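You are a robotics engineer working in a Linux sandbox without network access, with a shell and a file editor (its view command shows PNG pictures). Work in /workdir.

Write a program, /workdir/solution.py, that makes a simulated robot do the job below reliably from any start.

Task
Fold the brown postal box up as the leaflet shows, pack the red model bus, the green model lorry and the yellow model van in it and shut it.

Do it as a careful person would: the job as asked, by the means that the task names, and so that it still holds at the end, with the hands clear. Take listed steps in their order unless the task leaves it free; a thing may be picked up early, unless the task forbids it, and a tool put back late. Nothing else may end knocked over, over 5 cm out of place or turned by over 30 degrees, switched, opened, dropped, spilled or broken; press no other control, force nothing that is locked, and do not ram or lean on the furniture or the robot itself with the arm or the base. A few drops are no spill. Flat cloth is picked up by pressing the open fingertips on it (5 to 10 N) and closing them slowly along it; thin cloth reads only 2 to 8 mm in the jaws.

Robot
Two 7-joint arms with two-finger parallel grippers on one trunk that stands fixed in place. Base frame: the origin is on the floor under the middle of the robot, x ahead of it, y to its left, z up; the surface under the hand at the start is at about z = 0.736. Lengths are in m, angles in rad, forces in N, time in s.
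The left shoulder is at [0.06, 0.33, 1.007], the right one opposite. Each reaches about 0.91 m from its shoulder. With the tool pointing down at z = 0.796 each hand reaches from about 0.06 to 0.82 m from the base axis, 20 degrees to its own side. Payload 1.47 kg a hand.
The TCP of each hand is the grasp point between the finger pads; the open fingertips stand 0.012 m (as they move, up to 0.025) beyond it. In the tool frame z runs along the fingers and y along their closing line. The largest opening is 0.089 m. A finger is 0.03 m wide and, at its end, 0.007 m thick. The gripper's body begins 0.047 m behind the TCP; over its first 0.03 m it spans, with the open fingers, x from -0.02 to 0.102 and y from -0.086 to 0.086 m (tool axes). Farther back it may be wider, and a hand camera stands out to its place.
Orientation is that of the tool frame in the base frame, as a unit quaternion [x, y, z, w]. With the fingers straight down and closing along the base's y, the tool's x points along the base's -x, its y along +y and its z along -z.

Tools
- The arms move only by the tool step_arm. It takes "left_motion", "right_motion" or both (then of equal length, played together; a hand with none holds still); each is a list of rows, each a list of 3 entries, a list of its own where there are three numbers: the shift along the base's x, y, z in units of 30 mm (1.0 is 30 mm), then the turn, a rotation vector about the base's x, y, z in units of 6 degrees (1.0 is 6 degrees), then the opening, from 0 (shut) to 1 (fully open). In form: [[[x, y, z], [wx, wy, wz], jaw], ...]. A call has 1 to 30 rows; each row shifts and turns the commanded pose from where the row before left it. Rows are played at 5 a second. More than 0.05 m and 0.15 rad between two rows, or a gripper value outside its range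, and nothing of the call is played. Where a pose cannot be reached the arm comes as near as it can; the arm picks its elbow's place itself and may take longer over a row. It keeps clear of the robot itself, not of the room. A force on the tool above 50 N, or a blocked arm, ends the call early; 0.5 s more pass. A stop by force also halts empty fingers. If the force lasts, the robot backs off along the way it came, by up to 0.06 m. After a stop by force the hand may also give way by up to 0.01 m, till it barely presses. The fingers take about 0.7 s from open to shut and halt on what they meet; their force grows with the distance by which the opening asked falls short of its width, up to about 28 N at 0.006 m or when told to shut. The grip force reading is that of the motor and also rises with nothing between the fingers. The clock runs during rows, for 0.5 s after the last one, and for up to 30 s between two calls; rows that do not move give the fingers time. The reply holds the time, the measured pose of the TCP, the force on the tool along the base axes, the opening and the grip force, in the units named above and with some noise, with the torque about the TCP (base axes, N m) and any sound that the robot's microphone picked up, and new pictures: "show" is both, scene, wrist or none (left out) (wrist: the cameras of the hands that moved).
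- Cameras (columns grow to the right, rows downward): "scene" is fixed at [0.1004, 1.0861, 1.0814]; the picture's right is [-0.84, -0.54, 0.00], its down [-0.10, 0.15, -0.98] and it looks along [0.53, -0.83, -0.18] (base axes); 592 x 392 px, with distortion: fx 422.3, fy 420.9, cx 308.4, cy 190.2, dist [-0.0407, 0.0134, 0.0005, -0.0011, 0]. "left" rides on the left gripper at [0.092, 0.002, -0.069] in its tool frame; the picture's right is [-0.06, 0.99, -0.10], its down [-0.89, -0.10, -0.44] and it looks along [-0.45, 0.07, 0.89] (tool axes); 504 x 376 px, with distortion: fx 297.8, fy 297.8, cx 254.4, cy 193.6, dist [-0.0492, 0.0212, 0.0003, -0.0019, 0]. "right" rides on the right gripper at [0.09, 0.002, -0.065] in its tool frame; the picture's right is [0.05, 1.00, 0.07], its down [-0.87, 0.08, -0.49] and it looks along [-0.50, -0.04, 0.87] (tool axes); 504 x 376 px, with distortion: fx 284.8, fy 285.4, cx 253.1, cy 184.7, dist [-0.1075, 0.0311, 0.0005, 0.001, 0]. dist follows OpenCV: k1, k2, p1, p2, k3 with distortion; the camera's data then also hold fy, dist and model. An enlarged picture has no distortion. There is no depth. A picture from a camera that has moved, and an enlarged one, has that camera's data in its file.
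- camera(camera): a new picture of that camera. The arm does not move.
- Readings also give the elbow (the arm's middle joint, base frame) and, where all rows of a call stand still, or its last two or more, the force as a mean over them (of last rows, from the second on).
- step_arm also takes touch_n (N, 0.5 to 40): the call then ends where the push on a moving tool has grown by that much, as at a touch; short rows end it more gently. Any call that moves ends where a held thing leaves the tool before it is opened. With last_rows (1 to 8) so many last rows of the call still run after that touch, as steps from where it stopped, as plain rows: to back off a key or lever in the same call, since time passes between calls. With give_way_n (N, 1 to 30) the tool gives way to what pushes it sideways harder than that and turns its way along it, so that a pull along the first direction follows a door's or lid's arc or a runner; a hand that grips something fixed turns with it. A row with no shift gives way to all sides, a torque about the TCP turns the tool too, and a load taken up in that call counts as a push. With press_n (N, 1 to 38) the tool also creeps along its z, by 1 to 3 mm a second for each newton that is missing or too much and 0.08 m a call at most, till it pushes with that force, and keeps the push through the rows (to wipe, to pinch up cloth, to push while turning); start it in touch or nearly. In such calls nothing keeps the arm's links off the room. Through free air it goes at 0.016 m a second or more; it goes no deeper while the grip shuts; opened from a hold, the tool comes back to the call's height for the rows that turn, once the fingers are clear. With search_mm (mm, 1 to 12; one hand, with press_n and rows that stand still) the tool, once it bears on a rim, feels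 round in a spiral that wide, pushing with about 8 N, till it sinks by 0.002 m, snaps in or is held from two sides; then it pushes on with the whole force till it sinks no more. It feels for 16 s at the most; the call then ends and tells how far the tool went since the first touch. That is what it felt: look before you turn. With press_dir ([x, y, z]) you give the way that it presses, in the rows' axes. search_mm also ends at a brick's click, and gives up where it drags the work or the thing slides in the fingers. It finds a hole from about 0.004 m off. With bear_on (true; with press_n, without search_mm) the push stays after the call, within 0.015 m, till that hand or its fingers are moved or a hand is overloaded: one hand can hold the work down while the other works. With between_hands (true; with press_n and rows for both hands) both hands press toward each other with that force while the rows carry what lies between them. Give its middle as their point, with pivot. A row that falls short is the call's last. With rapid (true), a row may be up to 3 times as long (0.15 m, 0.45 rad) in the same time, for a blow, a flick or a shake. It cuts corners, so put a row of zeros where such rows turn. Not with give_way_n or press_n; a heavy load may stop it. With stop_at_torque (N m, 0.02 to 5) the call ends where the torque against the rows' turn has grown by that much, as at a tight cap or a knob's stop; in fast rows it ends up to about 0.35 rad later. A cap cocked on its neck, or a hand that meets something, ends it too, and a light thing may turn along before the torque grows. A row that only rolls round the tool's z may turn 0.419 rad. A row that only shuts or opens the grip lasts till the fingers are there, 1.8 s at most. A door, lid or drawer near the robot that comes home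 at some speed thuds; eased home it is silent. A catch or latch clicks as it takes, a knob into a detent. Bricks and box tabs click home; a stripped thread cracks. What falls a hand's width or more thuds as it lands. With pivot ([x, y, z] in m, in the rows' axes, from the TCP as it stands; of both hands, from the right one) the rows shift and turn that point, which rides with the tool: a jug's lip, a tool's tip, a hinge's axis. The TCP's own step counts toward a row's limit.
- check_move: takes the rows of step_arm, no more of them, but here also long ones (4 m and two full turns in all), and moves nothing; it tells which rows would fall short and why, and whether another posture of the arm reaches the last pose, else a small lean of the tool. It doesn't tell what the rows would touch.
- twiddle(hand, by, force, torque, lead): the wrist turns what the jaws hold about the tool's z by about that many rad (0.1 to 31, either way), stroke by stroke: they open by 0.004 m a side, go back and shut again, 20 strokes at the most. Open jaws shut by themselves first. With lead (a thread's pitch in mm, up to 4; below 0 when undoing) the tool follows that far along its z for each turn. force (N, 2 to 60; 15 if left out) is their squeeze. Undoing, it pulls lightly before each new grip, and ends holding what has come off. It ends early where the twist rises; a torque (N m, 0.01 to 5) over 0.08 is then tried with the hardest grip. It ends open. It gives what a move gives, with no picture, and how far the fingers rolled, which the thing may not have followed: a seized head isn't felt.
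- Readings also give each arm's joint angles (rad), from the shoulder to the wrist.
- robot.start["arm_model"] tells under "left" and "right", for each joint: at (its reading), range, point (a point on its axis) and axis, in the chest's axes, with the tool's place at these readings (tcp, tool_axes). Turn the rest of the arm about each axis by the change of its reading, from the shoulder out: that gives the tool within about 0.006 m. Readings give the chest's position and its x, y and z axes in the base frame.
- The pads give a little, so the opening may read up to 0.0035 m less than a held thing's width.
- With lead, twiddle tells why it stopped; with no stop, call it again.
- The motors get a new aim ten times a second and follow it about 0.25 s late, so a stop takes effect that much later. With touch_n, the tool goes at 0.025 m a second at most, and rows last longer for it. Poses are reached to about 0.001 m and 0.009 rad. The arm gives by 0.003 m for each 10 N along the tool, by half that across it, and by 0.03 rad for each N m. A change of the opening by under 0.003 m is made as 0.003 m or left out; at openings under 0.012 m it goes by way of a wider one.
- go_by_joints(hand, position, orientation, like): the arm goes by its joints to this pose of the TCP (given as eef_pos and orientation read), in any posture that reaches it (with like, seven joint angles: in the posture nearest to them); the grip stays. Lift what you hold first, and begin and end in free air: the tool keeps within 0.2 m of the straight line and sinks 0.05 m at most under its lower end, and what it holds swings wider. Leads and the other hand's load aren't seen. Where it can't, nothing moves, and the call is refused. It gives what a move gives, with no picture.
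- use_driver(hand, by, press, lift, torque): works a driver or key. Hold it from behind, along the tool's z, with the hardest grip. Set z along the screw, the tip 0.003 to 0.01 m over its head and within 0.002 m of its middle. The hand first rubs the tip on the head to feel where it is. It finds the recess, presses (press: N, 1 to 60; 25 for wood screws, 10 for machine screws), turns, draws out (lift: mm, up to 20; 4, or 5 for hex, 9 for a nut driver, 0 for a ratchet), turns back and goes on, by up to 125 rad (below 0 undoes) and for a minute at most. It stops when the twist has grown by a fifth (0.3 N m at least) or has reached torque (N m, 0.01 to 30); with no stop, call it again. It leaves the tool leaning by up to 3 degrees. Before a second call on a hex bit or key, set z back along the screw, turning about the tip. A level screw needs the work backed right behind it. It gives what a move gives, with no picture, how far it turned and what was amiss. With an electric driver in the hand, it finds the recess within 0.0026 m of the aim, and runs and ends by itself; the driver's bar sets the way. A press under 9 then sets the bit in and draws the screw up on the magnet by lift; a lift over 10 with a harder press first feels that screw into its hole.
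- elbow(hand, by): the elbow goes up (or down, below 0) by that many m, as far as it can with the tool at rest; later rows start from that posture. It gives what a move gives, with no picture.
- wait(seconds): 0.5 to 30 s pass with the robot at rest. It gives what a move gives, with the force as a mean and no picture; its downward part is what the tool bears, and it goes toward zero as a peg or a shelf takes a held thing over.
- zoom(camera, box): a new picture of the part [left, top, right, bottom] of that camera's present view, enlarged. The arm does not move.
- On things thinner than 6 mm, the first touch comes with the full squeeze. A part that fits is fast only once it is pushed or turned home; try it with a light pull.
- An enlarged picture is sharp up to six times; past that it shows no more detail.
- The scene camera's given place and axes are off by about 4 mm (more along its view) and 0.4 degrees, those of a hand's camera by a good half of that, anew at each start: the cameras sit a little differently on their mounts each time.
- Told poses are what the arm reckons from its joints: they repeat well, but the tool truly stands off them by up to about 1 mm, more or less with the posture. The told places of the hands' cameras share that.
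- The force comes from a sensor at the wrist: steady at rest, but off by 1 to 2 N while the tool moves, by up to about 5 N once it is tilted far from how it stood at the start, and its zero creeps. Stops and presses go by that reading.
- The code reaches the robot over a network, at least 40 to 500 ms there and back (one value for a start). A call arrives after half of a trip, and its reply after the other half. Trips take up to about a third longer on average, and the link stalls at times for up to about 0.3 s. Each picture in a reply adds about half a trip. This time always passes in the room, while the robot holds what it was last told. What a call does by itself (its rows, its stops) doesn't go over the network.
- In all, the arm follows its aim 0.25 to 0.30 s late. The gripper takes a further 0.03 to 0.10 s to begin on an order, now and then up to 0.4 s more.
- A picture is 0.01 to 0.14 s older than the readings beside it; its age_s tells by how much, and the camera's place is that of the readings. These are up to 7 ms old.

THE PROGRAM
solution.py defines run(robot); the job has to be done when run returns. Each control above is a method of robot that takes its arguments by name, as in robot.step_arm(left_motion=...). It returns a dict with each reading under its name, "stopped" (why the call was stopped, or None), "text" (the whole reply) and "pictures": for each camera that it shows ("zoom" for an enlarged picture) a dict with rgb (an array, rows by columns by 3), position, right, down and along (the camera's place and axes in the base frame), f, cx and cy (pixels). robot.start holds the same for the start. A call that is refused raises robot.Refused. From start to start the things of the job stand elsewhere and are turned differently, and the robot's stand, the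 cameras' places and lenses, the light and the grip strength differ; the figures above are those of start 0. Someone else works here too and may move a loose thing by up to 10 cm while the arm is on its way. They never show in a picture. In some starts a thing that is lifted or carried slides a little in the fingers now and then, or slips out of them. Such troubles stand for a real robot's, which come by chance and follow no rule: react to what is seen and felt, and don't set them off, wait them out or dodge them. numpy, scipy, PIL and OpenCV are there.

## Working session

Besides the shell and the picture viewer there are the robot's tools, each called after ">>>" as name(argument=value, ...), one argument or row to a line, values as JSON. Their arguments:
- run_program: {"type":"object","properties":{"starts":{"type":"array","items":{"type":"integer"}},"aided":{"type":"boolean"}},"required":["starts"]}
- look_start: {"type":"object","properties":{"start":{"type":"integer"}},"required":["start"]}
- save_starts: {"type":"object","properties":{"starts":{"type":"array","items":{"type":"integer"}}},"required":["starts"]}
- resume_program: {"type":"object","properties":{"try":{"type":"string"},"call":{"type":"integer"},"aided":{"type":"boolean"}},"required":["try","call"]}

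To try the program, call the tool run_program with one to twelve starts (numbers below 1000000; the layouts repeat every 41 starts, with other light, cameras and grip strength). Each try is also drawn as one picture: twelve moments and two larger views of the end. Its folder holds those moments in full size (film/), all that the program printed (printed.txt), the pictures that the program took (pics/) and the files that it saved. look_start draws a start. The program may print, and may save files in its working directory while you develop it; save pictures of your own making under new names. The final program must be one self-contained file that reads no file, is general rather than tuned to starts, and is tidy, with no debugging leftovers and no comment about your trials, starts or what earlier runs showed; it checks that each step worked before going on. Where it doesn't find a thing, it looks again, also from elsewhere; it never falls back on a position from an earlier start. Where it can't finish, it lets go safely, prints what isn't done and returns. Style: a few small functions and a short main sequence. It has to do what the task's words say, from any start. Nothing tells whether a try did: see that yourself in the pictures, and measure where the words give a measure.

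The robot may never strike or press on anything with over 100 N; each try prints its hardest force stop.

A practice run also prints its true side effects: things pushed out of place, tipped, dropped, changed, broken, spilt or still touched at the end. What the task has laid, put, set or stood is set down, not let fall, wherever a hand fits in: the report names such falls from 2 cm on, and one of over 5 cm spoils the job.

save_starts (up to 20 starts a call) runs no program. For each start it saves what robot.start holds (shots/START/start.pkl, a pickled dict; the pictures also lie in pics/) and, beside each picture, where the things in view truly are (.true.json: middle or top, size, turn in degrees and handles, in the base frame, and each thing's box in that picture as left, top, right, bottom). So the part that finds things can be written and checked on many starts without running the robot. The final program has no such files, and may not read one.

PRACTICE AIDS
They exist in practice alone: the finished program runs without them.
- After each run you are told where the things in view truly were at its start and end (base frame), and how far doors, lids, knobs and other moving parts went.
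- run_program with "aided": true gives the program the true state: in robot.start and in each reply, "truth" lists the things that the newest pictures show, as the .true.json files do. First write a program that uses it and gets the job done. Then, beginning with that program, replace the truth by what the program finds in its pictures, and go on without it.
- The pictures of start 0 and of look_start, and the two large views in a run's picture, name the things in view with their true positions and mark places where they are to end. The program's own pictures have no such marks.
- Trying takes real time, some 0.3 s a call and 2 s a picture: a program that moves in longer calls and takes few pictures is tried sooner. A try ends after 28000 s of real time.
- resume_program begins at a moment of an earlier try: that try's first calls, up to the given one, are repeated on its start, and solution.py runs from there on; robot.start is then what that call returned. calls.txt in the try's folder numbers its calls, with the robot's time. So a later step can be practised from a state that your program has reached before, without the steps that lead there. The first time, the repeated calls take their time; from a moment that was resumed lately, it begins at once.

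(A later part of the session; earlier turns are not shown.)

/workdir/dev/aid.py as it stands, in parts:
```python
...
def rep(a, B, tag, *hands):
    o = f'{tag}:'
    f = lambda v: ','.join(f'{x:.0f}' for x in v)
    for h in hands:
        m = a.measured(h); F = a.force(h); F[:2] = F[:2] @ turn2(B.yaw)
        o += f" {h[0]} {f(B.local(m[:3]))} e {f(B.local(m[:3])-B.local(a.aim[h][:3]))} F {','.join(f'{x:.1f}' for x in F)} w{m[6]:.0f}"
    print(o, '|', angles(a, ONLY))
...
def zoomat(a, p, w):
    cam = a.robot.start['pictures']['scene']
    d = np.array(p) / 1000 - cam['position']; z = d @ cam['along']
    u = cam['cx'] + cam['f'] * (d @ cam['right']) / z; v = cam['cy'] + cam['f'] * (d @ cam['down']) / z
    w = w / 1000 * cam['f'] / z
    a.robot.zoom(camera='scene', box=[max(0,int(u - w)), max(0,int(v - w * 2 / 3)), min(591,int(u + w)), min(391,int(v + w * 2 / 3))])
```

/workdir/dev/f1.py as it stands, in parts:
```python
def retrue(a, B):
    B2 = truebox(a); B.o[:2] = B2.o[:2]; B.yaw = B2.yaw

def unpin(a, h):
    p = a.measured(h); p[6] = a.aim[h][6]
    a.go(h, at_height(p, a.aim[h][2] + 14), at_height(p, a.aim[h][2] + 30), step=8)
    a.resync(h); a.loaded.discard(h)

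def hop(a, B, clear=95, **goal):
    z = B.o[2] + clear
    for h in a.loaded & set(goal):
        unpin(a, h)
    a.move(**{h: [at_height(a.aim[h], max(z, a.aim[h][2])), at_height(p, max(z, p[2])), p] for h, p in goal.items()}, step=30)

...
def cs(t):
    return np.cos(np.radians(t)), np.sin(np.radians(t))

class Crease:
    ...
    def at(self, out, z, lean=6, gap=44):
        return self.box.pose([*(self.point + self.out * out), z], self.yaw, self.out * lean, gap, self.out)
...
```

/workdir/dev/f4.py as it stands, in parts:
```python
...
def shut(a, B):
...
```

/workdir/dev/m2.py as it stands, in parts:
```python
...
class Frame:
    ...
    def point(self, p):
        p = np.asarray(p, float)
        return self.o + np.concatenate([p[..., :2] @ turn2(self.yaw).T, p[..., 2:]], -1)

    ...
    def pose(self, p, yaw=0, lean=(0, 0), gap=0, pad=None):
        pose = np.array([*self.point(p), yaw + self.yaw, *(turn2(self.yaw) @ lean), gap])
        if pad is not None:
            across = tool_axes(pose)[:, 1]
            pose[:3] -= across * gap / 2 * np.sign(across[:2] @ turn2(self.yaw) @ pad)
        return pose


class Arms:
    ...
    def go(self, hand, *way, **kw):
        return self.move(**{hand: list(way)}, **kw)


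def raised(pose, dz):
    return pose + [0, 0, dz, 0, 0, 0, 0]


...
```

View /workdir/tmp/a.png

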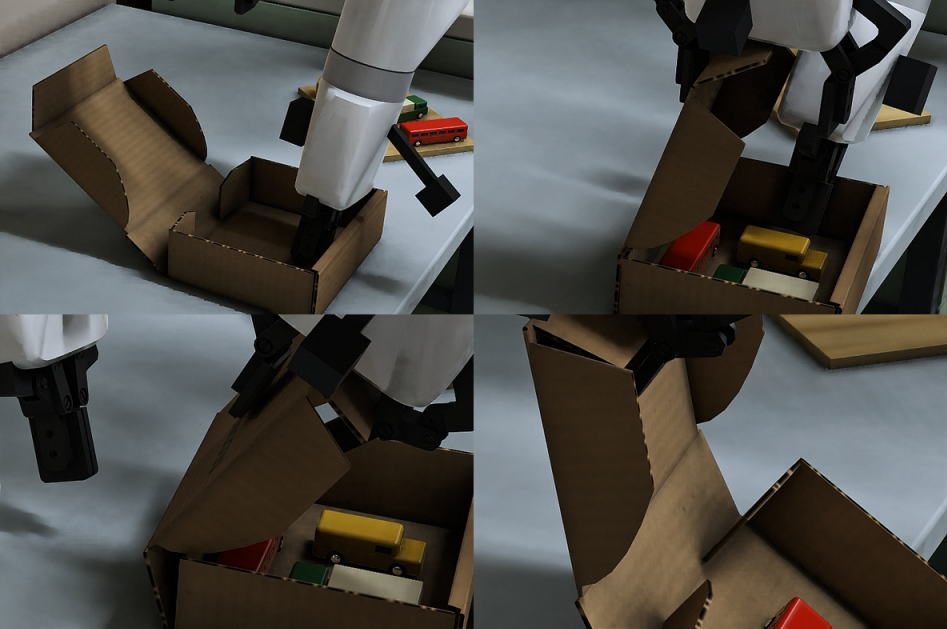

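```bash
cd /workdir && ls && cat mk && cat lg && wc -l dev/*.py
```

```text
__pycache__
dev
lg
mk
pics
runs
shots
solution.py
start0
tmp
#!/bin/bash
# usage: mk "files" [run call]
cd /workdir; : > solution.py
for f in $1; do cat dev/$f.py >> solution.py; done
if [ -n "$2" ]; then r=$(basename $(ls -d runs/$2*)); echo "RESUME=('$r',$3)" >> solution.py; echo $r; else echo "RESUME=None" >> solution.py; fi
cat dev/tape.py >> solution.py; python3 -m py_compile solution.py
#!/bin/bash
cd /workdir; d=$(ls -d runs/* | tail -1); echo $d; grep -v "changed by as" $d/log.txt; date
z=$(ls $d/pics/*zoom.png 2>/dev/null | tail -${1:-6}); [ -n "$z" ] && python3 tmp/mont.py tmp/a.png ${2:-3} ${3:-0.8} $z
true
   35 dev/aid.py
   31 dev/common.py
   27 dev/e1.py
   20 dev/e2.py
   24 dev/e3.py
   40 dev/e4.py
   65 dev/e5.py
   44 dev/e6.py
   21 dev/e7.py
   25 dev/e8.py
   89 dev/f1.py
   23 dev/f2.py
   62 dev/f3.py
   50 dev/f4.py
   58 dev/lib0.py
   39 dev/lib1.py
  110 dev/m.py
  115 dev/m2.py
   37 dev/tape.py
  915 total
```

```bash
cd /workdir && cat dev/m2.py dev/aid.py dev/tape.py
```

```text
import re
import numpy as np
import cv2
from scipy.spatial.transform import Rotation as Rot

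SIDE = {'left': 1, 'right': -1}
OTHER = {'left': 'right', 'right': 'left'}
FULL = 88.8
DOWN = np.diag([-1., 1., -1.])


def turn2(deg):
    c, s = np.cos(np.radians(deg)), np.sin(np.radians(deg))
    return np.array([[c, -s], [s, c]])


def tool_axes(pose):
    lean = Rot.from_rotvec([-pose[5], pose[4], 0], degrees=True)
    return (lean * Rot.from_euler('z', pose[3], degrees=True)).as_matrix() @ DOWN


def tip_length(gap):
    return np.sqrt(55 ** 2 - (gap / 2 - 9) ** 2) - 30.2


def tcp(pose):
    return pose[:3] - tool_axes(pose)[:, 2] * tip_length(pose[6])


class Frame:
    def __init__(self, x, y, z, yaw):
        self.o, self.yaw = np.array([x, y, z], float), yaw

    def point(self, p):
        p = np.asarray(p, float)
        return self.o + np.concatenate([p[..., :2] @ turn2(self.yaw).T, p[..., 2:]], -1)

    def local(self, p):
        p = np.asarray(p, float) - self.o
        return np.concatenate([p[..., :2] @ turn2(self.yaw), p[..., 2:]], -1)

    def pose(self, p, yaw=0, lean=(0, 0), gap=0, pad=None):
        pose = np.array([*self.point(p), yaw + self.yaw, *(turn2(self.yaw) @ lean), gap])
        if pad is not None:
            across = tool_axes(pose)[:, 1]
            pose[:3] -= across * gap / 2 * np.sign(across[:2] @ turn2(self.yaw) @ pad)
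        return pose


class Arms:
    def __init__(self, robot):
        self.robot, self.last, self.heard = robot, robot.start, []
        self.aim = {h: np.zeros(7) for h in SIDE}
        self.aim = {h: self.measured(h) for h in SIDE}
        self.loaded, self.holding = set(), False

    def measured(self, hand):
        axes = Rot.from_quat(self.last[hand + '_orientation']).as_matrix()
        gap = self.last[hand + '_width'] * 1000
        up = -axes[:, 2]
        lean = up[:2] * np.degrees(np.arccos(min(up[2], 1))) / max(np.hypot(*up[:2]), 1e-9)
        pose = np.array([0, 0, 0, self.aim[hand][3], *lean, gap])
        rest = tool_axes(pose).T @ axes
        pose[3] -= np.degrees(np.arctan2(rest[1, 0], rest[0, 0]))
        pose[:3] = np.array(self.last[hand + '_eef_pos']) * 1000 - up * tip_length(gap)
        return pose

    def force(self, hand):
        return np.array(self.last[hand + '_ft_force'])

    def resync(self, hand):
        pose, gap = self.measured(hand), self.aim[hand][6]
        pose[:3] += tool_axes(pose)[:, 2] * (tip_length(gap) - tip_length(pose[6]))
        pose[6] = gap
        self.aim[hand] = pose

    def move(self, step=40, **kw):
        ways = {h: np.vstack([self.aim[h], kw.pop(h)]) for h in SIDE if h in kw}
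        legs = max(len(w) for w in ways.values())
        ways = {h: np.vstack([w] + [w[-1]] * (legs - len(w))) for h, w in ways.items()}
        poses = {h: [] for h in ways}
        for i in range(legs - 1):
            change = [w[i + 1] - w[i] for w in ways.values()]
            n = max(1, *(int(np.ceil(max(np.linalg.norm(d[:3]) / step, np.linalg.norm(d[3:6]) / 7.5, abs(d[6]) / min(20, 2 * step)))) for d in change))
            for h, w in ways.items():
                poses[h] += list(np.linspace(w[i], w[i + 1], n + 1)[1:])
        while poses[h]:
            rows = {h + '_motion': [self.row(h, p) for p in poses[h][:30]] for h in ways}
            self.last = self.robot.step_arm(**rows, **kw)
            note(self)
            done, why = 30, self.last['stopped']
            if why or 'out of reach' in self.last['text']:
                for hand in SIDE:
                    self.resync(hand)
                if self.holding or 'left the tool' not in str(why):
                    return False
                done = int(re.search(r'stopped in row (\d+)', self.last['text']).group(1)) - 1
            poses = {h: p[done:] for h, p in poses.items()}
        return True

    def row(self, hand, pose):
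        old, self.aim[hand] = self.aim[hand], pose
        turn = Rot.from_matrix(tool_axes(pose) @ tool_axes(old).T).as_rotvec(degrees=True)
        return [((tcp(pose) - tcp(old)) / 30).tolist(), (turn / 6).tolist(), float(np.clip(pose[6] / FULL, 0, 1))]

    def go(self, hand, *way, **kw):
        return self.move(**{hand: list(way)}, **kw)


def raised(pose, dz):
    return pose + [0, 0, dz, 0, 0, 0, 0]


def at_height(pose, z):
    return raised(pose, z - pose[2])

PB = 'brown postal box'
def things(a): return {t['name']: t for t in a.last.get('truth', [])}
def truebox(a):
    T = things(a)
    M={'':(0,0),' back wall':(71.5,0),' front wall':(-71.5,0),' left side':(0,86.5),' right side':(0,-86.5)}
    a=np.array([M[k] for k in M if PB+k in T]); b=np.array([T[PB+k].get('pivot',T[PB+k]['centre'])[:2] for k in M if PB+k in T])*1000
    A=a-a.mean(0);B=b-b.mean(0); th=np.degrees(np.arctan2((A[:,0]*B[:,1]-A[:,1]*B[:,0]).sum(),(A*B).sum()))
    c=b.mean(0)-turn2(th)@a.mean(0)
    return Frame(c[0],c[1],T[PB]['centre'][2]*1000-1.5,th)
SH={'left side':'LS','right side':'RS','left front ear':'LFE','right front ear':'RFE','left back ear':'LBE','right back ear':'RBE','front wall':'FW','wall top':'WT','inner wall':'IW','back wall':'BW','lid':'LID','lid flap':'FL','left lid wing':'LW','right lid wing':'RW'}
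def angles(a, only=None):
    T = things(a)
    s = ' '.join(f"{v}={T[PB+' '+k]['now']:.0f}" for k, v in SH.items() if PB + ' ' + k in T and abs(T[PB+' '+k]['now'])>0.5 and (not only or v in only))
    if PB in T:
        B=truebox(a); s += f" box {B.o[0]:.0f} {B.o[1]:.0f} {B.yaw:.1f}" + (f" tilt {T[PB]['tilt']}" if T[PB]['tilt'] else '')
    return s
ONLY=None
def rep(a, B, tag, *hands):
    o = f'{tag}:'
    f = lambda v: ','.join(f'{x:.0f}' for x in v)
    for h in hands:
        m = a.measured(h); F = a.force(h); F[:2] = F[:2] @ turn2(B.yaw)
        o += f" {h[0]} {f(B.local(m[:3]))} e {f(B.local(m[:3])-B.local(a.aim[h][:3]))} F {','.join(f'{x:.1f}' for x in F)} w{m[6]:.0f}"
    print(o, '|', angles(a, ONLY))
KNOWN=('clock','left_','right_','chest','left joints','right joints','stops so far','hardest')
def note(a):
    for l in a.last['text'].split('\n'):
        if not l.startswith(KNOWN) and 'changed by as' not in l: print('   !', l[:170])
def zoomat(a, p, w):
    cam = a.robot.start['pictures']['scene']
    d = np.array(p) / 1000 - cam['position']; z = d @ cam['along']
    u = cam['cx'] + cam['f'] * (d @ cam['right']) / z; v = cam['cy'] + cam['f'] * (d @ cam['down']) / z
    w = w / 1000 * cam['f'] / z
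    a.robot.zoom(camera='scene', box=[max(0,int(u - w)), max(0,int(v - w * 2 / 3)), min(591,int(u + w)), min(391,int(v + w * 2 / 3))])

import pickle, traceback
class Tape:
    """Development only: records replies, and replays those of an earlier try up to the resumed call."""
    def __init__(s, robot, resume=None):
        s.robot = robot; s.Refused = robot.Refused; s.rec = []; s.old = []; s.start = robot.start
        if resume:
            s.start, rec = pickle.load(open(f'/workdir/runs/{resume[0]}/tape.pkl', 'rb')); s.old = rec[:resume[1]]
    @property
    def live(s): return len(s.rec) >= len(s.old)
    def __getattr__(s, name):
        def call(**kw):
            if len(s.rec) < len(s.old):
                n, k, r = s.old[len(s.rec)]
                assert n == name, (len(s.rec), n, name)
                for m in ('left_motion', 'right_motion'):
                    if m in k or m in kw:
                        a = np.array([[*x[0], *x[1], x[2]] for x in k[m]]); c = np.array([[*x[0], *x[1], x[2]] for x in kw[m]])
                        assert a.shape == c.shape and abs(a - c).max() < .02, ('tape differs at call', len(s.rec) + 1)
            else:
                r = getattr(s.robot, name)(**kw)
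            s.rec.append((name, kw, r))
            return r
        return call
_run = run
def run(robot):
    global TAPE
    TAPE = t = Tape(robot, RESUME)
    try:
        _run(t)
    except Exception:
        t.old = []
        print(traceback.format_exc()[-1500:])
    pickle.dump((t.start, t.rec), open('tape.pkl', 'wb'))
def print(*a):
    if TAPE.live:
        with open('log.txt','a') as f: f.write(f'[{len(TAPE.rec)}] '+' '.join(str(x) for x in a)+'\n')
```

```bash
cd /workdir && cat dev/f1.py dev/f2.py dev/f3.py dev/f4.py
```

```text
def retrue(a, B):
    B2 = truebox(a); B.o[:2] = B2.o[:2]; B.yaw = B2.yaw

def unpin(a, h):
    p = a.measured(h); p[6] = a.aim[h][6]
    a.go(h, at_height(p, a.aim[h][2] + 14), at_height(p, a.aim[h][2] + 30), step=8)
    a.resync(h); a.loaded.discard(h)

def hop(a, B, clear=95, **goal):
    z = B.o[2] + clear
    for h in a.loaded & set(goal):
        unpin(a, h)
    a.move(**{h: [at_height(a.aim[h], max(z, a.aim[h][2])), at_height(p, max(z, p[2])), p] for h, p in goal.items()}, step=30)

def pin(a, B, h, force=28, pull=(0, 0)):
    p = at_height(a.aim[h], B.o[2] + 6)
    out = (p[:2] - [60, SIDE[h] * 330]) / 1000
    deep = raised(p, -force / 2.4); deep[:2] -= .4 * force * out
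    a.go(h, p, deep, step=5)
    for k in range(2):
        p = a.aim[h].copy(); p[:2] += 0.6 * (a.force(h)[:2] + turn2(B.yaw) @ pull)
        a.go(h, p, p, p, press_n=force, bear_on=True, press_dir=[0, 0, -1])
    a.loaded.add(h); retrue(a, B)
    rep(a, B, 'pin', h)

def cs(t):
    return np.cos(np.radians(t)), np.sin(np.radians(t))

class Crease:
    def __init__(self, box, point, out, yaw, reach=0):
        self.box, self.point, self.out, self.yaw, self.reach = box, np.array(point), np.array(out), yaw, reach
    def at(self, out, z, lean=6, gap=44):
        return self.box.pose([*(self.point + self.out * out), z], self.yaw, self.out * lean, gap, self.out)
    def arc(self, t, F0=12):
        F = np.interp(t, [35, 70], [F0, 10]); c, s = cs(t)
        return self.at(self.reach * c + s - F * c / 1.3, 1 + (self.reach + 1) * s - c - F * s / 2.8, np.interp(t, [60, 150], [6, 28]), np.interp(t, [60, 130], [44, 20]))

def fold_flat(a, B, h, c, angle, hold=5, F0=12):
    R = c.reach
    a.resync(h); a.go(h, c.at(R + 4, 6), c.at(R + 4, -1), c.at(R + 4, -1), raised(c.arc(0, F0), -1), step=4); rep(a, B, 'edge', h)
    a.go(h, *[c.arc(t, F0) for t in range(5, 91, 5)], step=6); rep(a, B, '90', h)
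    a.go(h, *[c.arc(t) for t in np.linspace(96, angle, 10)], step=8); rep(a, B, 'over', h)
    a.last = a.robot.wait(seconds=hold); rep(a, B, 'held', h)
    a.go(h, c.arc(125), c.at(0, R - 8, 15, 30), c.at(30, R - 5, 6, 60), step=10); rep(a, B, 'rest', h)

def holder(B, h):
    s = SIDE[h]
    return B.pose([0, s * 38, 18], s * 270, (0, s * 16), 60)

def lift_side(a, B, h, angle):
    s = SIDE[h]
    c = Crease(B, (0, s * 86.5), (0, s), s * 180, 50.5)
    hop(a, B, **{h: c.at(59, 15), OTHER[h]: holder(B, OTHER[h])})
    pin(a, B, OTHER[h], 28, (0, 4 * s))
    fold_flat(a, B, h, c, angle)

def ear(a, B, h, e, g):
    s = SIDE[h]
    def corner(t, r=42):
        c, n = cs(t)
        return B.pose([e * (68.2 + r * c + 16), s * (86.5 - r * n + 8 * max(c, 0)), 9], s * 180, (0, 0), 62, (0, -s))
    hop(a, B, 75, **{h: B.pose([e * 120, s * 142, 9], s * 180, (0, 0), 62, (0, -s))})
    shut = B.pose([e * 46, s * 88, 9], s * 180, (0, 0), g, (0, s))
    a.go(h, *[corner(t) for t in (0, 30, 60, 90, 110, 130)], shut, shut, step=9); rep(a, B, 'pinch', h)
    a.go(h, B.pose([e * 90, s * 112, 9], s * 180, (0, 0), 88, (0, s)), step=12); rep(a, B, 'open', h)

def front(a, B):
    h = 'left'
    c = Crease(B, (-129.5, -10), (-1, 0), 270, 47.5)
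    hop(a, B, left=c.at(57, 15), right=B.pose([35, -20, 18], -180, (18, 0), 40))
    pin(a, B, 'right', 30, (-5, 0))
    fold_flat(a, B, h, c, 160, 3, 14)
    retrue(a, B)
    c = Crease(B, (-71.5, 10), (-1, 0), 270)
    a.go(h, c.at(78, 25, 0, 50), c.at(57.5, 25, 0, 0), c.at(57.5, 25, 0, 0), step=8); rep(a, B, f'grip', h)
    def car(t):
        l = t / 5
        return c.at(57 * cs(t)[0] - 23 * cs(l)[1], 2 + 23 * cs(l)[0] + 56 * cs(t)[1], -l, 0)
    a.go(h, *[car(t) for t in range(8, 89, 8)], step=9); rep(a, B, f'carry', h)
    a.go(h, c.at(10, 80, -10, 50), c.at(50, 70, 10, 80), c.at(50, 36, 20, 80), step=12); rep(a, B, f'open', h)

def run(robot):
    a = Arms(robot); B = truebox(a)
    for h, t in (('left', 156), ('right', 162)):
        lift_side(a, B, h, t)
        ear(a, B, h, -1, 17); ear(a, B, h, 1, 17)
    front(a, B)
    return a, B

def roll(a, B):
    h = 'left'
    c = Crease(B, (-71.5, 38), (-1, 0), 270)
    a.go(h, c.at(50, 36, 20, 80), step=15)
    a.go(h, c.at(32, 38, 22, 80), c.at(16, 47, 30, 80), c.at(3.5, 51, 38, 80), c.at(3, 51, 38, 48), c.at(2.5, 48, 12, 44), c.at(2.5, 37, 2, 42), c.at(2.5, 27, 2, 36), step=7); rep(a, B, f'FW', h)
    a.go(h, c.at(2, 21, 2, 24), c.at(1.5, 16, 0, 12), c.at(1.5, 16, 0, 12), step=4); rep(a, B, f'down', h)
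    top = lambda z: B.pose([-66, -55, z], -180, (0, -20), 0)
    hop(a, B, 85, right=top(68)); rep(a, B, 'above', h, 'right')
    a.go('right', top(58), step=5)
    for f in (30, 30, 36, 36):
        a.go('right', *[a.aim['right']] * 8, press_n=f, bear_on=True, press_dir=[0, 0, -1]); rep(a, B, 'press', h, 'right')
    a.loaded.add('right')
    a.go(h, c.at(-3.5, 16, 0, 0), c.at(-3.5, 16, 0, 0), step=4); rep(a, B, f'pinch', h, 'right')
    zoomat(a, B.point([-60,40,40]), 100)
    a.go(h, c.at(18, 16, 0, 50), step=8); rep(a, B, 'open', h, 'right')
    hop(a, B, left=B.pose([0, 100, 150], 180), right=B.pose([0, -150, 150], -180)); rep(a, B, 'free')
    zoomat(a, B.point([-30,0,40]), 130)
run1 = run
def run(robot):
    a, B = run1(robot)
    roll(a, B)
    return a, B

def drag(a, B, h, local, shift):
    hop(a, B, **{h: B.pose([*local, 15], SIDE[h] * 270, (0, SIDE[h] * 10), 0)})
    p = at_height(a.aim[h], B.o[2] - 1); q = p.copy(); q[:2] += shift
    a.go(h, p, p, step=5); rep(a, B, 'drag', h)
    a.go(h, q, q, step=10); rep(a, B, 'drag', h)
    a.go(h, raised(q, 20), step=6); retrue(a, B); rep(a, B, 'dragged', h)

def fold2(a, B, h, c, angle, push=11):
    R = c.reach; out = turn2(B.yaw) @ c.out
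    a.resync(h); a.go(h, c.at(R + 7, 6), c.at(R + 7, -1), c.at(R + 7, -1), c.at(R - 9, -1), step=4)
    depth = 9
    for k in range(3):
        rep(a, B, 'edge', h)
        F = a.force(h); load = F[:2] @ out - .4 * F[2]
        if load > push - 1.5: break
        depth += min(push - load, 5); a.go(h, c.at(R - depth, -1), step=3)
    m = a.measured(h)
    give = (m[:2] - a.aim[h][:2]) @ out + (m[6] - 44) / 2
    print('off', round(give - depth, 1), 'give', round(give, 1))
    def arc(t):
        k, s = cs(t)
        return c.at(give - depth + R * k + s - np.interp(t, [35, 70], [give, 8]) * k, 1 + (R - 2.5) * s - k, np.interp(t, [60, 150], [6, 28]), np.interp(t, [60, 130], [44, 20]))
    a.go(h, *[arc(t) for t in range(5, 46, 5)], step=6); rep(a, B, '45', h)
    a.go(h, *[arc(t) for t in np.linspace(51, angle, int((angle - 45) / 7))], step=8); rep(a, B, 'over', h)

def wing(a, B, h):
    s = SIDE[h]
    c = Crease(B, (205, s * 82), (0, s), s * 180, 43)
    hop(a, B, **{h: c.at(52, 15), OTHER[h]: B.pose([195, -s * 30, 18], -s * 270, (0, -s * 16), 60)})
    pin(a, B, OTHER[h], 26, (0, 4 * s))
    fold2(a, B, h, c, 168); a.last = a.robot.wait(seconds=5)
    a.go(h, c.arc(125), c.at(0, 35, 15, 30), c.at(30, 38, 6, 60), step=10); rep(a, B, 'rest', h)

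def back(a, B):
    h = 'left'
    c = Crease(B, (255.7, 0), (1, 0), 270, 42.3)
    hop(a, B, left=c.at(51, 15), right=B.pose([-30, -5, 18], 0, (-8, -10), 0))
    pin(a, B, 'right', 28, (4, 0))
    fold2(a, B, h, c, 120, 10)
    a.go(h, c.at(0, 52, 10, 40), c.at(32, 48, 6, 60), c.at(32, 20, 6, 60), step=10); rep(a, B, 'rest', h)
    retrue(a, B)
    a.go(h, c.at(0, 24, 0, 0), c.at(0, 24, 0, 0), step=8); rep(a, B, f'grip', h)
    c = Crease(B, (71.5, 0), (1, 0), 270)
    def car(t):
        l = t / 5
        return c.at(184.2 * cs(t)[0] - 22.5 * cs(l)[1], 1.5 + 22.5 * cs(l)[0] + 184.2 * cs(t)[1], -l, 0)
    for t in (30, 60, 90):
        a.go(h, *[car(u) for u in range(t - 25, t + 1, 5)], step=20); rep(a, B, f'carry', h)
    a.last = a.robot.wait(seconds=4)
    zoomat(a, B.point([50,0,90]), 220)
    a.go(h, c.at(20, 210, -10, 60), c.at(40, 240, 0, 60), step=12); rep(a, B, f'open', h)
    zoomat(a, B.point([50,0,90]), 220)

run2 = run
def run(robot):
    global ONLY
    a, B = run2(robot)
    ONLY = ('BW', 'LID', 'FL', 'LW', 'RW')
    drag(a, B, 'right', (0, -10), (-70, 0))
    wing(a, B, 'left'); wing(a, B, 'right'); back(a, B)
    return a, B

def pack(a, B):
    h = 'right'
    hop(a, B, left=B.pose([100, 200, 240], 270))
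    for name, spot, yaw in (('red model bus', (44, 0), 90), ('green model lorry', (-14, 30), 0), ('yellow model van', (-14, -30), 0)):
        t = [t for t in a.robot.start['truth'] if t['name'] == name][0]
        M = Frame(t['centre'][0] * 1000, t['centre'][1] * 1000, t['foot_top_z'][0] * 1000, (t['yaw'] + 150) % 180 - 150)
        hop(a, B, 90, right=M.pose([0, 0, 8], gap=46))
        a.go(h, M.pose([0, 0, 6], gap=20), M.pose([0, 0, 6], gap=20), step=6); rep(a, B, 'grip', h)
        hop(a, B, 90, right=B.pose([*spot, 16], -yaw, gap=20)); rep(a, B, 'above', h)
        a.go(h, B.pose([*spot, 2], -yaw, gap=20), step=2, touch_n=3); rep(a, B, 'down', h)
        p = a.aim[h].copy(); p[6] = 38
        a.go(h, p, p, raised(p, 40), step=8)

def shut(a, B):
    h = 'left'
    c = Crease(B, (71.5, 10), (1, 0), 270)
    up = lambda t: c.at(184.2 * cs(t)[0] + 1.5, 184.2 * cs(t)[1] - 24, 0, 84)
    def lid(l, r, lean=0, gap=84):
        k, s = cs(l)
        return c.at(1.5 * k - r * s, 52.6 + r * k + 1.5 * s, -lean, gap)
    hop(a, B, 190, left=up(22)); rep(a, B, 'behind', h)
    hop(a, B, right=B.pose([-68, -62, 68], -180, (-5, -25), 0))
    a.go('right', raised(a.aim['right'], -12), step=5)
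    a.go('right', *[a.aim['right']] * 3, press_n=15, bear_on=True, press_dir=[0, 0, -1]); rep(a, B, 'pin', 'right')
    a.loaded.add('right'); retrue(a, B)
    a.go(h, *[up(t) for t in range(25, 56, 5)], step=18); rep(a, B, 'up', h)
    a.go(h, *[up(t) for t in range(60, 91, 5)], step=18); rep(a, B, 'up', h)
    a.go(h, *[lid(l, 108) for l in range(8, 41, 8)], step=16); rep(a, B, 'lid', h)
    zoomat(a, B.point([0,0,90]), 160)
    unpin(a, 'right'); rep(a, B, 'unpinned', h)
    a.go('right', B.pose([-60, -170, 95], -180, (0, -20)), step=25)
    a.go(h, lid(48, 102), lid(56, 95), lid(62, 90, -6), step=8); rep(a, B, 'lid', h)
    a.go('right', B.pose([130, -150, 80], -180, (20, -10)), B.pose([125, 10, 50], -180, (20, -10)), step=25)
    a.go('right', B.pose([91, 10, 36], -180, (20, -10)), step=8); rep(a, B, 'backed', 'right')
    for l, lean, g in ((62, -6, 68), (62, 6, 62), (62, 17, 49), (68, 22, 49), (75, 29, 49)):
        a.go(h, lid(l, 90, lean, g), step=5); rep(a, B, f'tuck {l} {g}', h)
    zoomat(a, B.point([0,0,60]), 130)
    a.go(h, lid(77, 90, 10, 75), step=6); rep(a, B, 'let go', h)
    a.go(h, lid(84, 90, -10, 60), lid(90, 90, -10, 40), step=5); rep(a, B, 'down', h)
    a.last = a.robot.wait(seconds=5)
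    hop(a, B, left=B.pose([0, 150, 150], 270), right=B.pose([100, -150, 150], -180)); rep(a, B, 'free')
    a.last = a.robot.wait(seconds=10); rep(a, B, 'later')
    zoomat(a, B.point([0,0,40]), 130)

run3 = run
def run(robot):
    a, B = run3(robot)
    pack(a, B); shut(a, B)
    return a, B
```

```bash
cd /workdir && ls runs && cat runs/031*/log.txt | tail -90; ls runs/031*; ls runs/031*/pics
```

```text
003_start8
004_start4
005_start0
006_start0
007_start0
008_start0
009_start0
010_start4
011_start4
012_start4
013_start4
014_start4
015_start4
016_start4
017_start4
018_start4
019_start4
020_start4
021_start4
022_start4
023_start4
024_start4
025_start4
026_start4
027_start4
028_start4
029_start4
030_start4
031_start4
[91] rest: r 206,-82,41 e 1,-0,0 F 0.4,-0.0,0.0 w60 | LW=98 RW=99 box 416 117 2.3
[92]    ! stopped in row 4 (left hand): the held thing left the tool; the commanded pose is now the measured one
[98] pin: r -30,-5,5 e 0,8,11 F -2.3,0.4,26.8 w0 | RW=99 box 416 117 2.4
[99] edge: l 274,2,4 e 7,2,3 F 13.3,-0.8,-0.2 w47 | FL=1 LW=98 RW=99 box 416 117 2.4
[99] off -1.0 give 8.0
[100] 45: l 262,2,33 e 4,2,2 F 6.7,0.7,2.0 w46 | FL=44 LW=98 RW=99 box 415 117 2.4
[101] over: l 229,2,42 e 1,2,2 F 1.2,1.7,3.4 w24 | FL=115 LW=98 RW=99 box 415 117 2.4
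[102] rest: l 258,1,23 e -0,1,-0 F 0.2,-0.1,-0.2 w60 | FL=58 LW=98 RW=99 box 415 117 2.4
[103] grip: l 256,1,24 e -0,1,-0 F 0.4,-0.0,1.5 w3 | FL=90 LW=98 RW=99 box 416 117 2.4
[104] carry: l 228,0,115 e -1,0,-1 F 0.8,0.7,-1.4 w3 | LID=12 FL=62 LW=98 RW=99 box 416 117 2.4
[105] carry: l 159,0,182 e 0,0,-1 F 0.2,-0.3,-1.7 w3 | BW=52 LID=10 FL=39 box 416 117 2.4
[106] carry: l 65,1,206 e 0,1,-1 F 1.2,-0.7,-1.3 w3 | BW=84 LID=9 FL=16 box 416 117 2.5
[109] open: l 81,0,239 e -1,0,-1 F 0.3,-0.0,-0.4 w60 | BW=35 FL=47 box 416 117 2.4
[114] grip: r -52,-318,15 e 0,0,0 F 0.6,-0.5,-0.3 w25 | BW=35 FL=47 LW=98 box 416 117 2.6
[115] above: r 45,0,16 e 1,0,-0 F 0.6,-0.6,-0.8 w25 | BW=35 RW=99 box 416 117 2.6
[116] down: r 45,0,9 e 0,-0,0 F 0.7,0.3,0.1 w25 | BW=35 RW=99 box 416 117 2.7
[119] grip: r 1,-355,15 e -0,-1,0 F 0.5,-0.0,0.0 w25 | BW=35 FL=47 LW=98 RW=99 box 416 117 2.7
[120] above: r -14,30,15 e 0,0,-1 F 0.3,-0.4,-1.1 w25 | BW=35 LW=98 box 416 117 2.7
[121] down: r -14,30,9 e -0,-0,0 F 0.9,-0.0,-0.1 w25 | BW=35 LW=98 box 416 118 2.7
[124] grip: r 78,-374,15 e 0,0,0 F -0.1,-0.5,2.4 w25 | BW=35 FL=47 LW=98 RW=99 box 416 118 2.6
[125] above: r -14,-29,15 e -0,1,-1 F 0.3,-0.3,-0.6 w25 | BW=35 RW=99 box 416 118 2.7
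[126] down: r -14,-30,9 e 0,-0,0 F 0.6,-0.5,0.1 w25 | BW=35 RW=99 box 416 118 2.7
[128] behind: l 201,10,45 e -0,-0,0 F 1.2,-0.6,0.6 w84 | BW=21 LID=-2 FL=59 LW=98 RW=99 box 394 114 3.6
[131] pin: r -69,-61,37 e -1,1,-19 F 0.7,-0.1,-0.5 w0 | BW=21 LID=-2 FL=54 LW=98 RW=99 box 393 114 3.4
[132] up: l 137,10,127 e -0,-0,0 F 1.2,-0.8,0.2 w84 | BW=44 LID=1 FL=48 LW=98 RW=99 box 369 112 4.2
[133] up: l 30,9,160 e -1,-1,0 F 1.1,-0.2,-0.1 w84 | BW=76 LID=6 FL=48 LW=98 RW=99 box 363 111 4.3
[134] lid: l -37,9,140 e 2,-1,4 F 4.8,0.7,5.1 w85 | BW=90 LID=16 FL=48 LW=98 RW=105 box 353 107 9.2
[136] unpinned: l -38,9,139 e 1,-1,2 F 3.3,-0.5,3.2 w84 | BW=90 LID=12 FL=57 LW=98 RW=108 box 346 103 12.0
[138] lid: l -48,8,108 e 1,-2,8 F -3.5,2.6,12.1 w87 | BW=78 LID=46 FL=66 LW=98 RW=81 box 342 101 13.0
[140] backed: r 92,11,36 e 1,1,0 F 1.3,-0.3,-0.6 w0 | BW=75 LID=49 FL=65 LW=98 RW=81 box 342 101 12.3
[141] tuck 62 68: l -35,8,112 e 6,-2,12 F 3.3,3.5,15.7 w75 | BW=77 LID=38 FL=83 LW=98 RW=81 box 340 98 13.3
[142] tuck 62 62: l -35,7,103 e 4,-3,10 F 3.8,0.3,11.7 w67 | BW=75 LID=44 FL=94 LW=98 RW=81 box 339 98 13.0
[143] tuck 62 49: l -29,8,97 e 2,-2,8 F 2.7,0.8,12.0 w57 | BW=71 LID=51 FL=104 LW=98 RW=81 box 337 98 12.5
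[144] tuck 68 49: l -30,8,94 e 4,-2,16 F 5.7,8.6,29.9 w55 | BW=72 LID=53 FL=106 LW=98 RW=79 box 337 98 12.5
[145]    ! stopped in row 3 (left hand): the force on the tool passed its limit at 82 N (the readings are from after the stop); the commanded pose is now the measured one
[145] tuck 75 49: l -30,7,96 e -0,-0,0 F 1.1,-0.4,5.0 w52 | BW=72 LID=53 FL=108 LW=98 RW=79 box 334 97 12.4
[147]    ! stopped in row 7 (left hand): the force on the tool passed its limit at 55 N (the readings are from after the stop); the commanded pose is now the measured one
[147] let go: l -45,6,97 e -0,-0,0 F 0.3,0.1,3.6 w75 | BW=72 LID=53 FL=78 LW=98 RW=78 box 335 97 12.3
[148]    ! stopped in row 9 (left hand): the force on the tool passed its limit at 53 N (the readings are from after the stop); the commanded pose is now the measured one
[148] down: l -18,6,97 e 0,0,5 F 2.5,0.4,5.0 w68 | BW=41 LID=69 FL=93 LW=98 RW=82 box 322 92 13.3
[150] free: | BW=29 LID=15 FL=131 LW=98 RW=82 box 283 229 7.8 tilt 32
[151] later: | BW=29 LID=15 FL=130 LW=98 RW=82 box 284 229 7.2 tilt 32
calls.txt
film
film.png
log.txt
pics
printed.txt
solution.py
tape.pkl
144_zoom.json
144_zoom.png
146_zoom.json
146_zoom.png
175_zoom.json
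175_zoom.png
187_zoom.json
187_zoom.png
194_zoom.json
194_zoom.png
```

View /workdir/start0/pics/000_left.png

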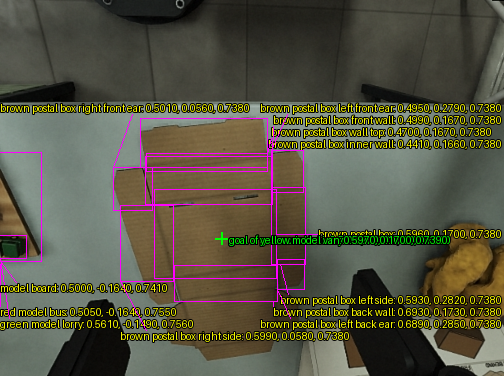

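```bash
cd /workdir && python3 - <<'E'
s=open('dev/f4.py').read()
i=s.index('def shut'); j=s.index('run3 = run')
new='''def shut(a, B):
    h = 'left'
    c = Crease(B, (71.5, 10), (1, 0), 270)
    up = lambda t, out=1.5: c.at(184.2 * cs(t)[0] + out, 184.2 * cs(t)[1] - np.interp(t, [55, 90], [11, 24]), 0, 84)
    def lid(l, r, lean=0, gap=84):
        k, s = cs(l)
        return c.at(1.5 * k - r * s, 52.6 + r * k + 1.5 * s, -lean, gap)
    retrue(a, B)
    hop(a, B, right=B.pose([-68, -62, 68], -180, (-5, -25), 0))
    a.go('right', raised(a.aim['right'], -12), step=5)
    a.go('right', *[a.aim['right']] * 3, press_n=15, bear_on=True, press_dir=[0, 0, -1]); rep(a, B, 'pin', 'right')
    a.loaded.add('right'); retrue(a, B)
    hop(a, B, 190, left=up(35, 18)); rep(a, B, 'behind', h)
    a.go(h, *[up(t) for t in range(35, 56, 5)], step=18); rep(a, B, 'up', h)
    a.go(h, *[up(t) for t in range(60, 91, 5)], step=18); rep(a, B, 'up', h)
    a.go(h, *[lid(l, 108) for l in range(8, 25, 8)], step=16); rep(a, B, 'lid', h, 'right')
    a.go(h, *[lid(l, 108) for l in range(32, 41, 8)], step=16); rep(a, B, 'lid', h, 'right')
    zoomat(a, B.point([0,0,90]), 160)
    unpin(a, 'right'); rep(a, B, 'unpinned', h)
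    a.go('right', B.pose([-60, -170, 95], -180, (0, -20)), step=25)
    a.go(h, lid(48, 102), lid(56, 95), lid(62, 90, -6), step=8); rep(a, B, 'lid', h)
    zoomat(a, B.point([0,0,90]), 160)

'''
open('dev/f4.py','w').write(s[:i]+new+s[j:])
E
./mk "m2 aid f1 f2 f3 f4" 031 127
```

```text
031_start4
```

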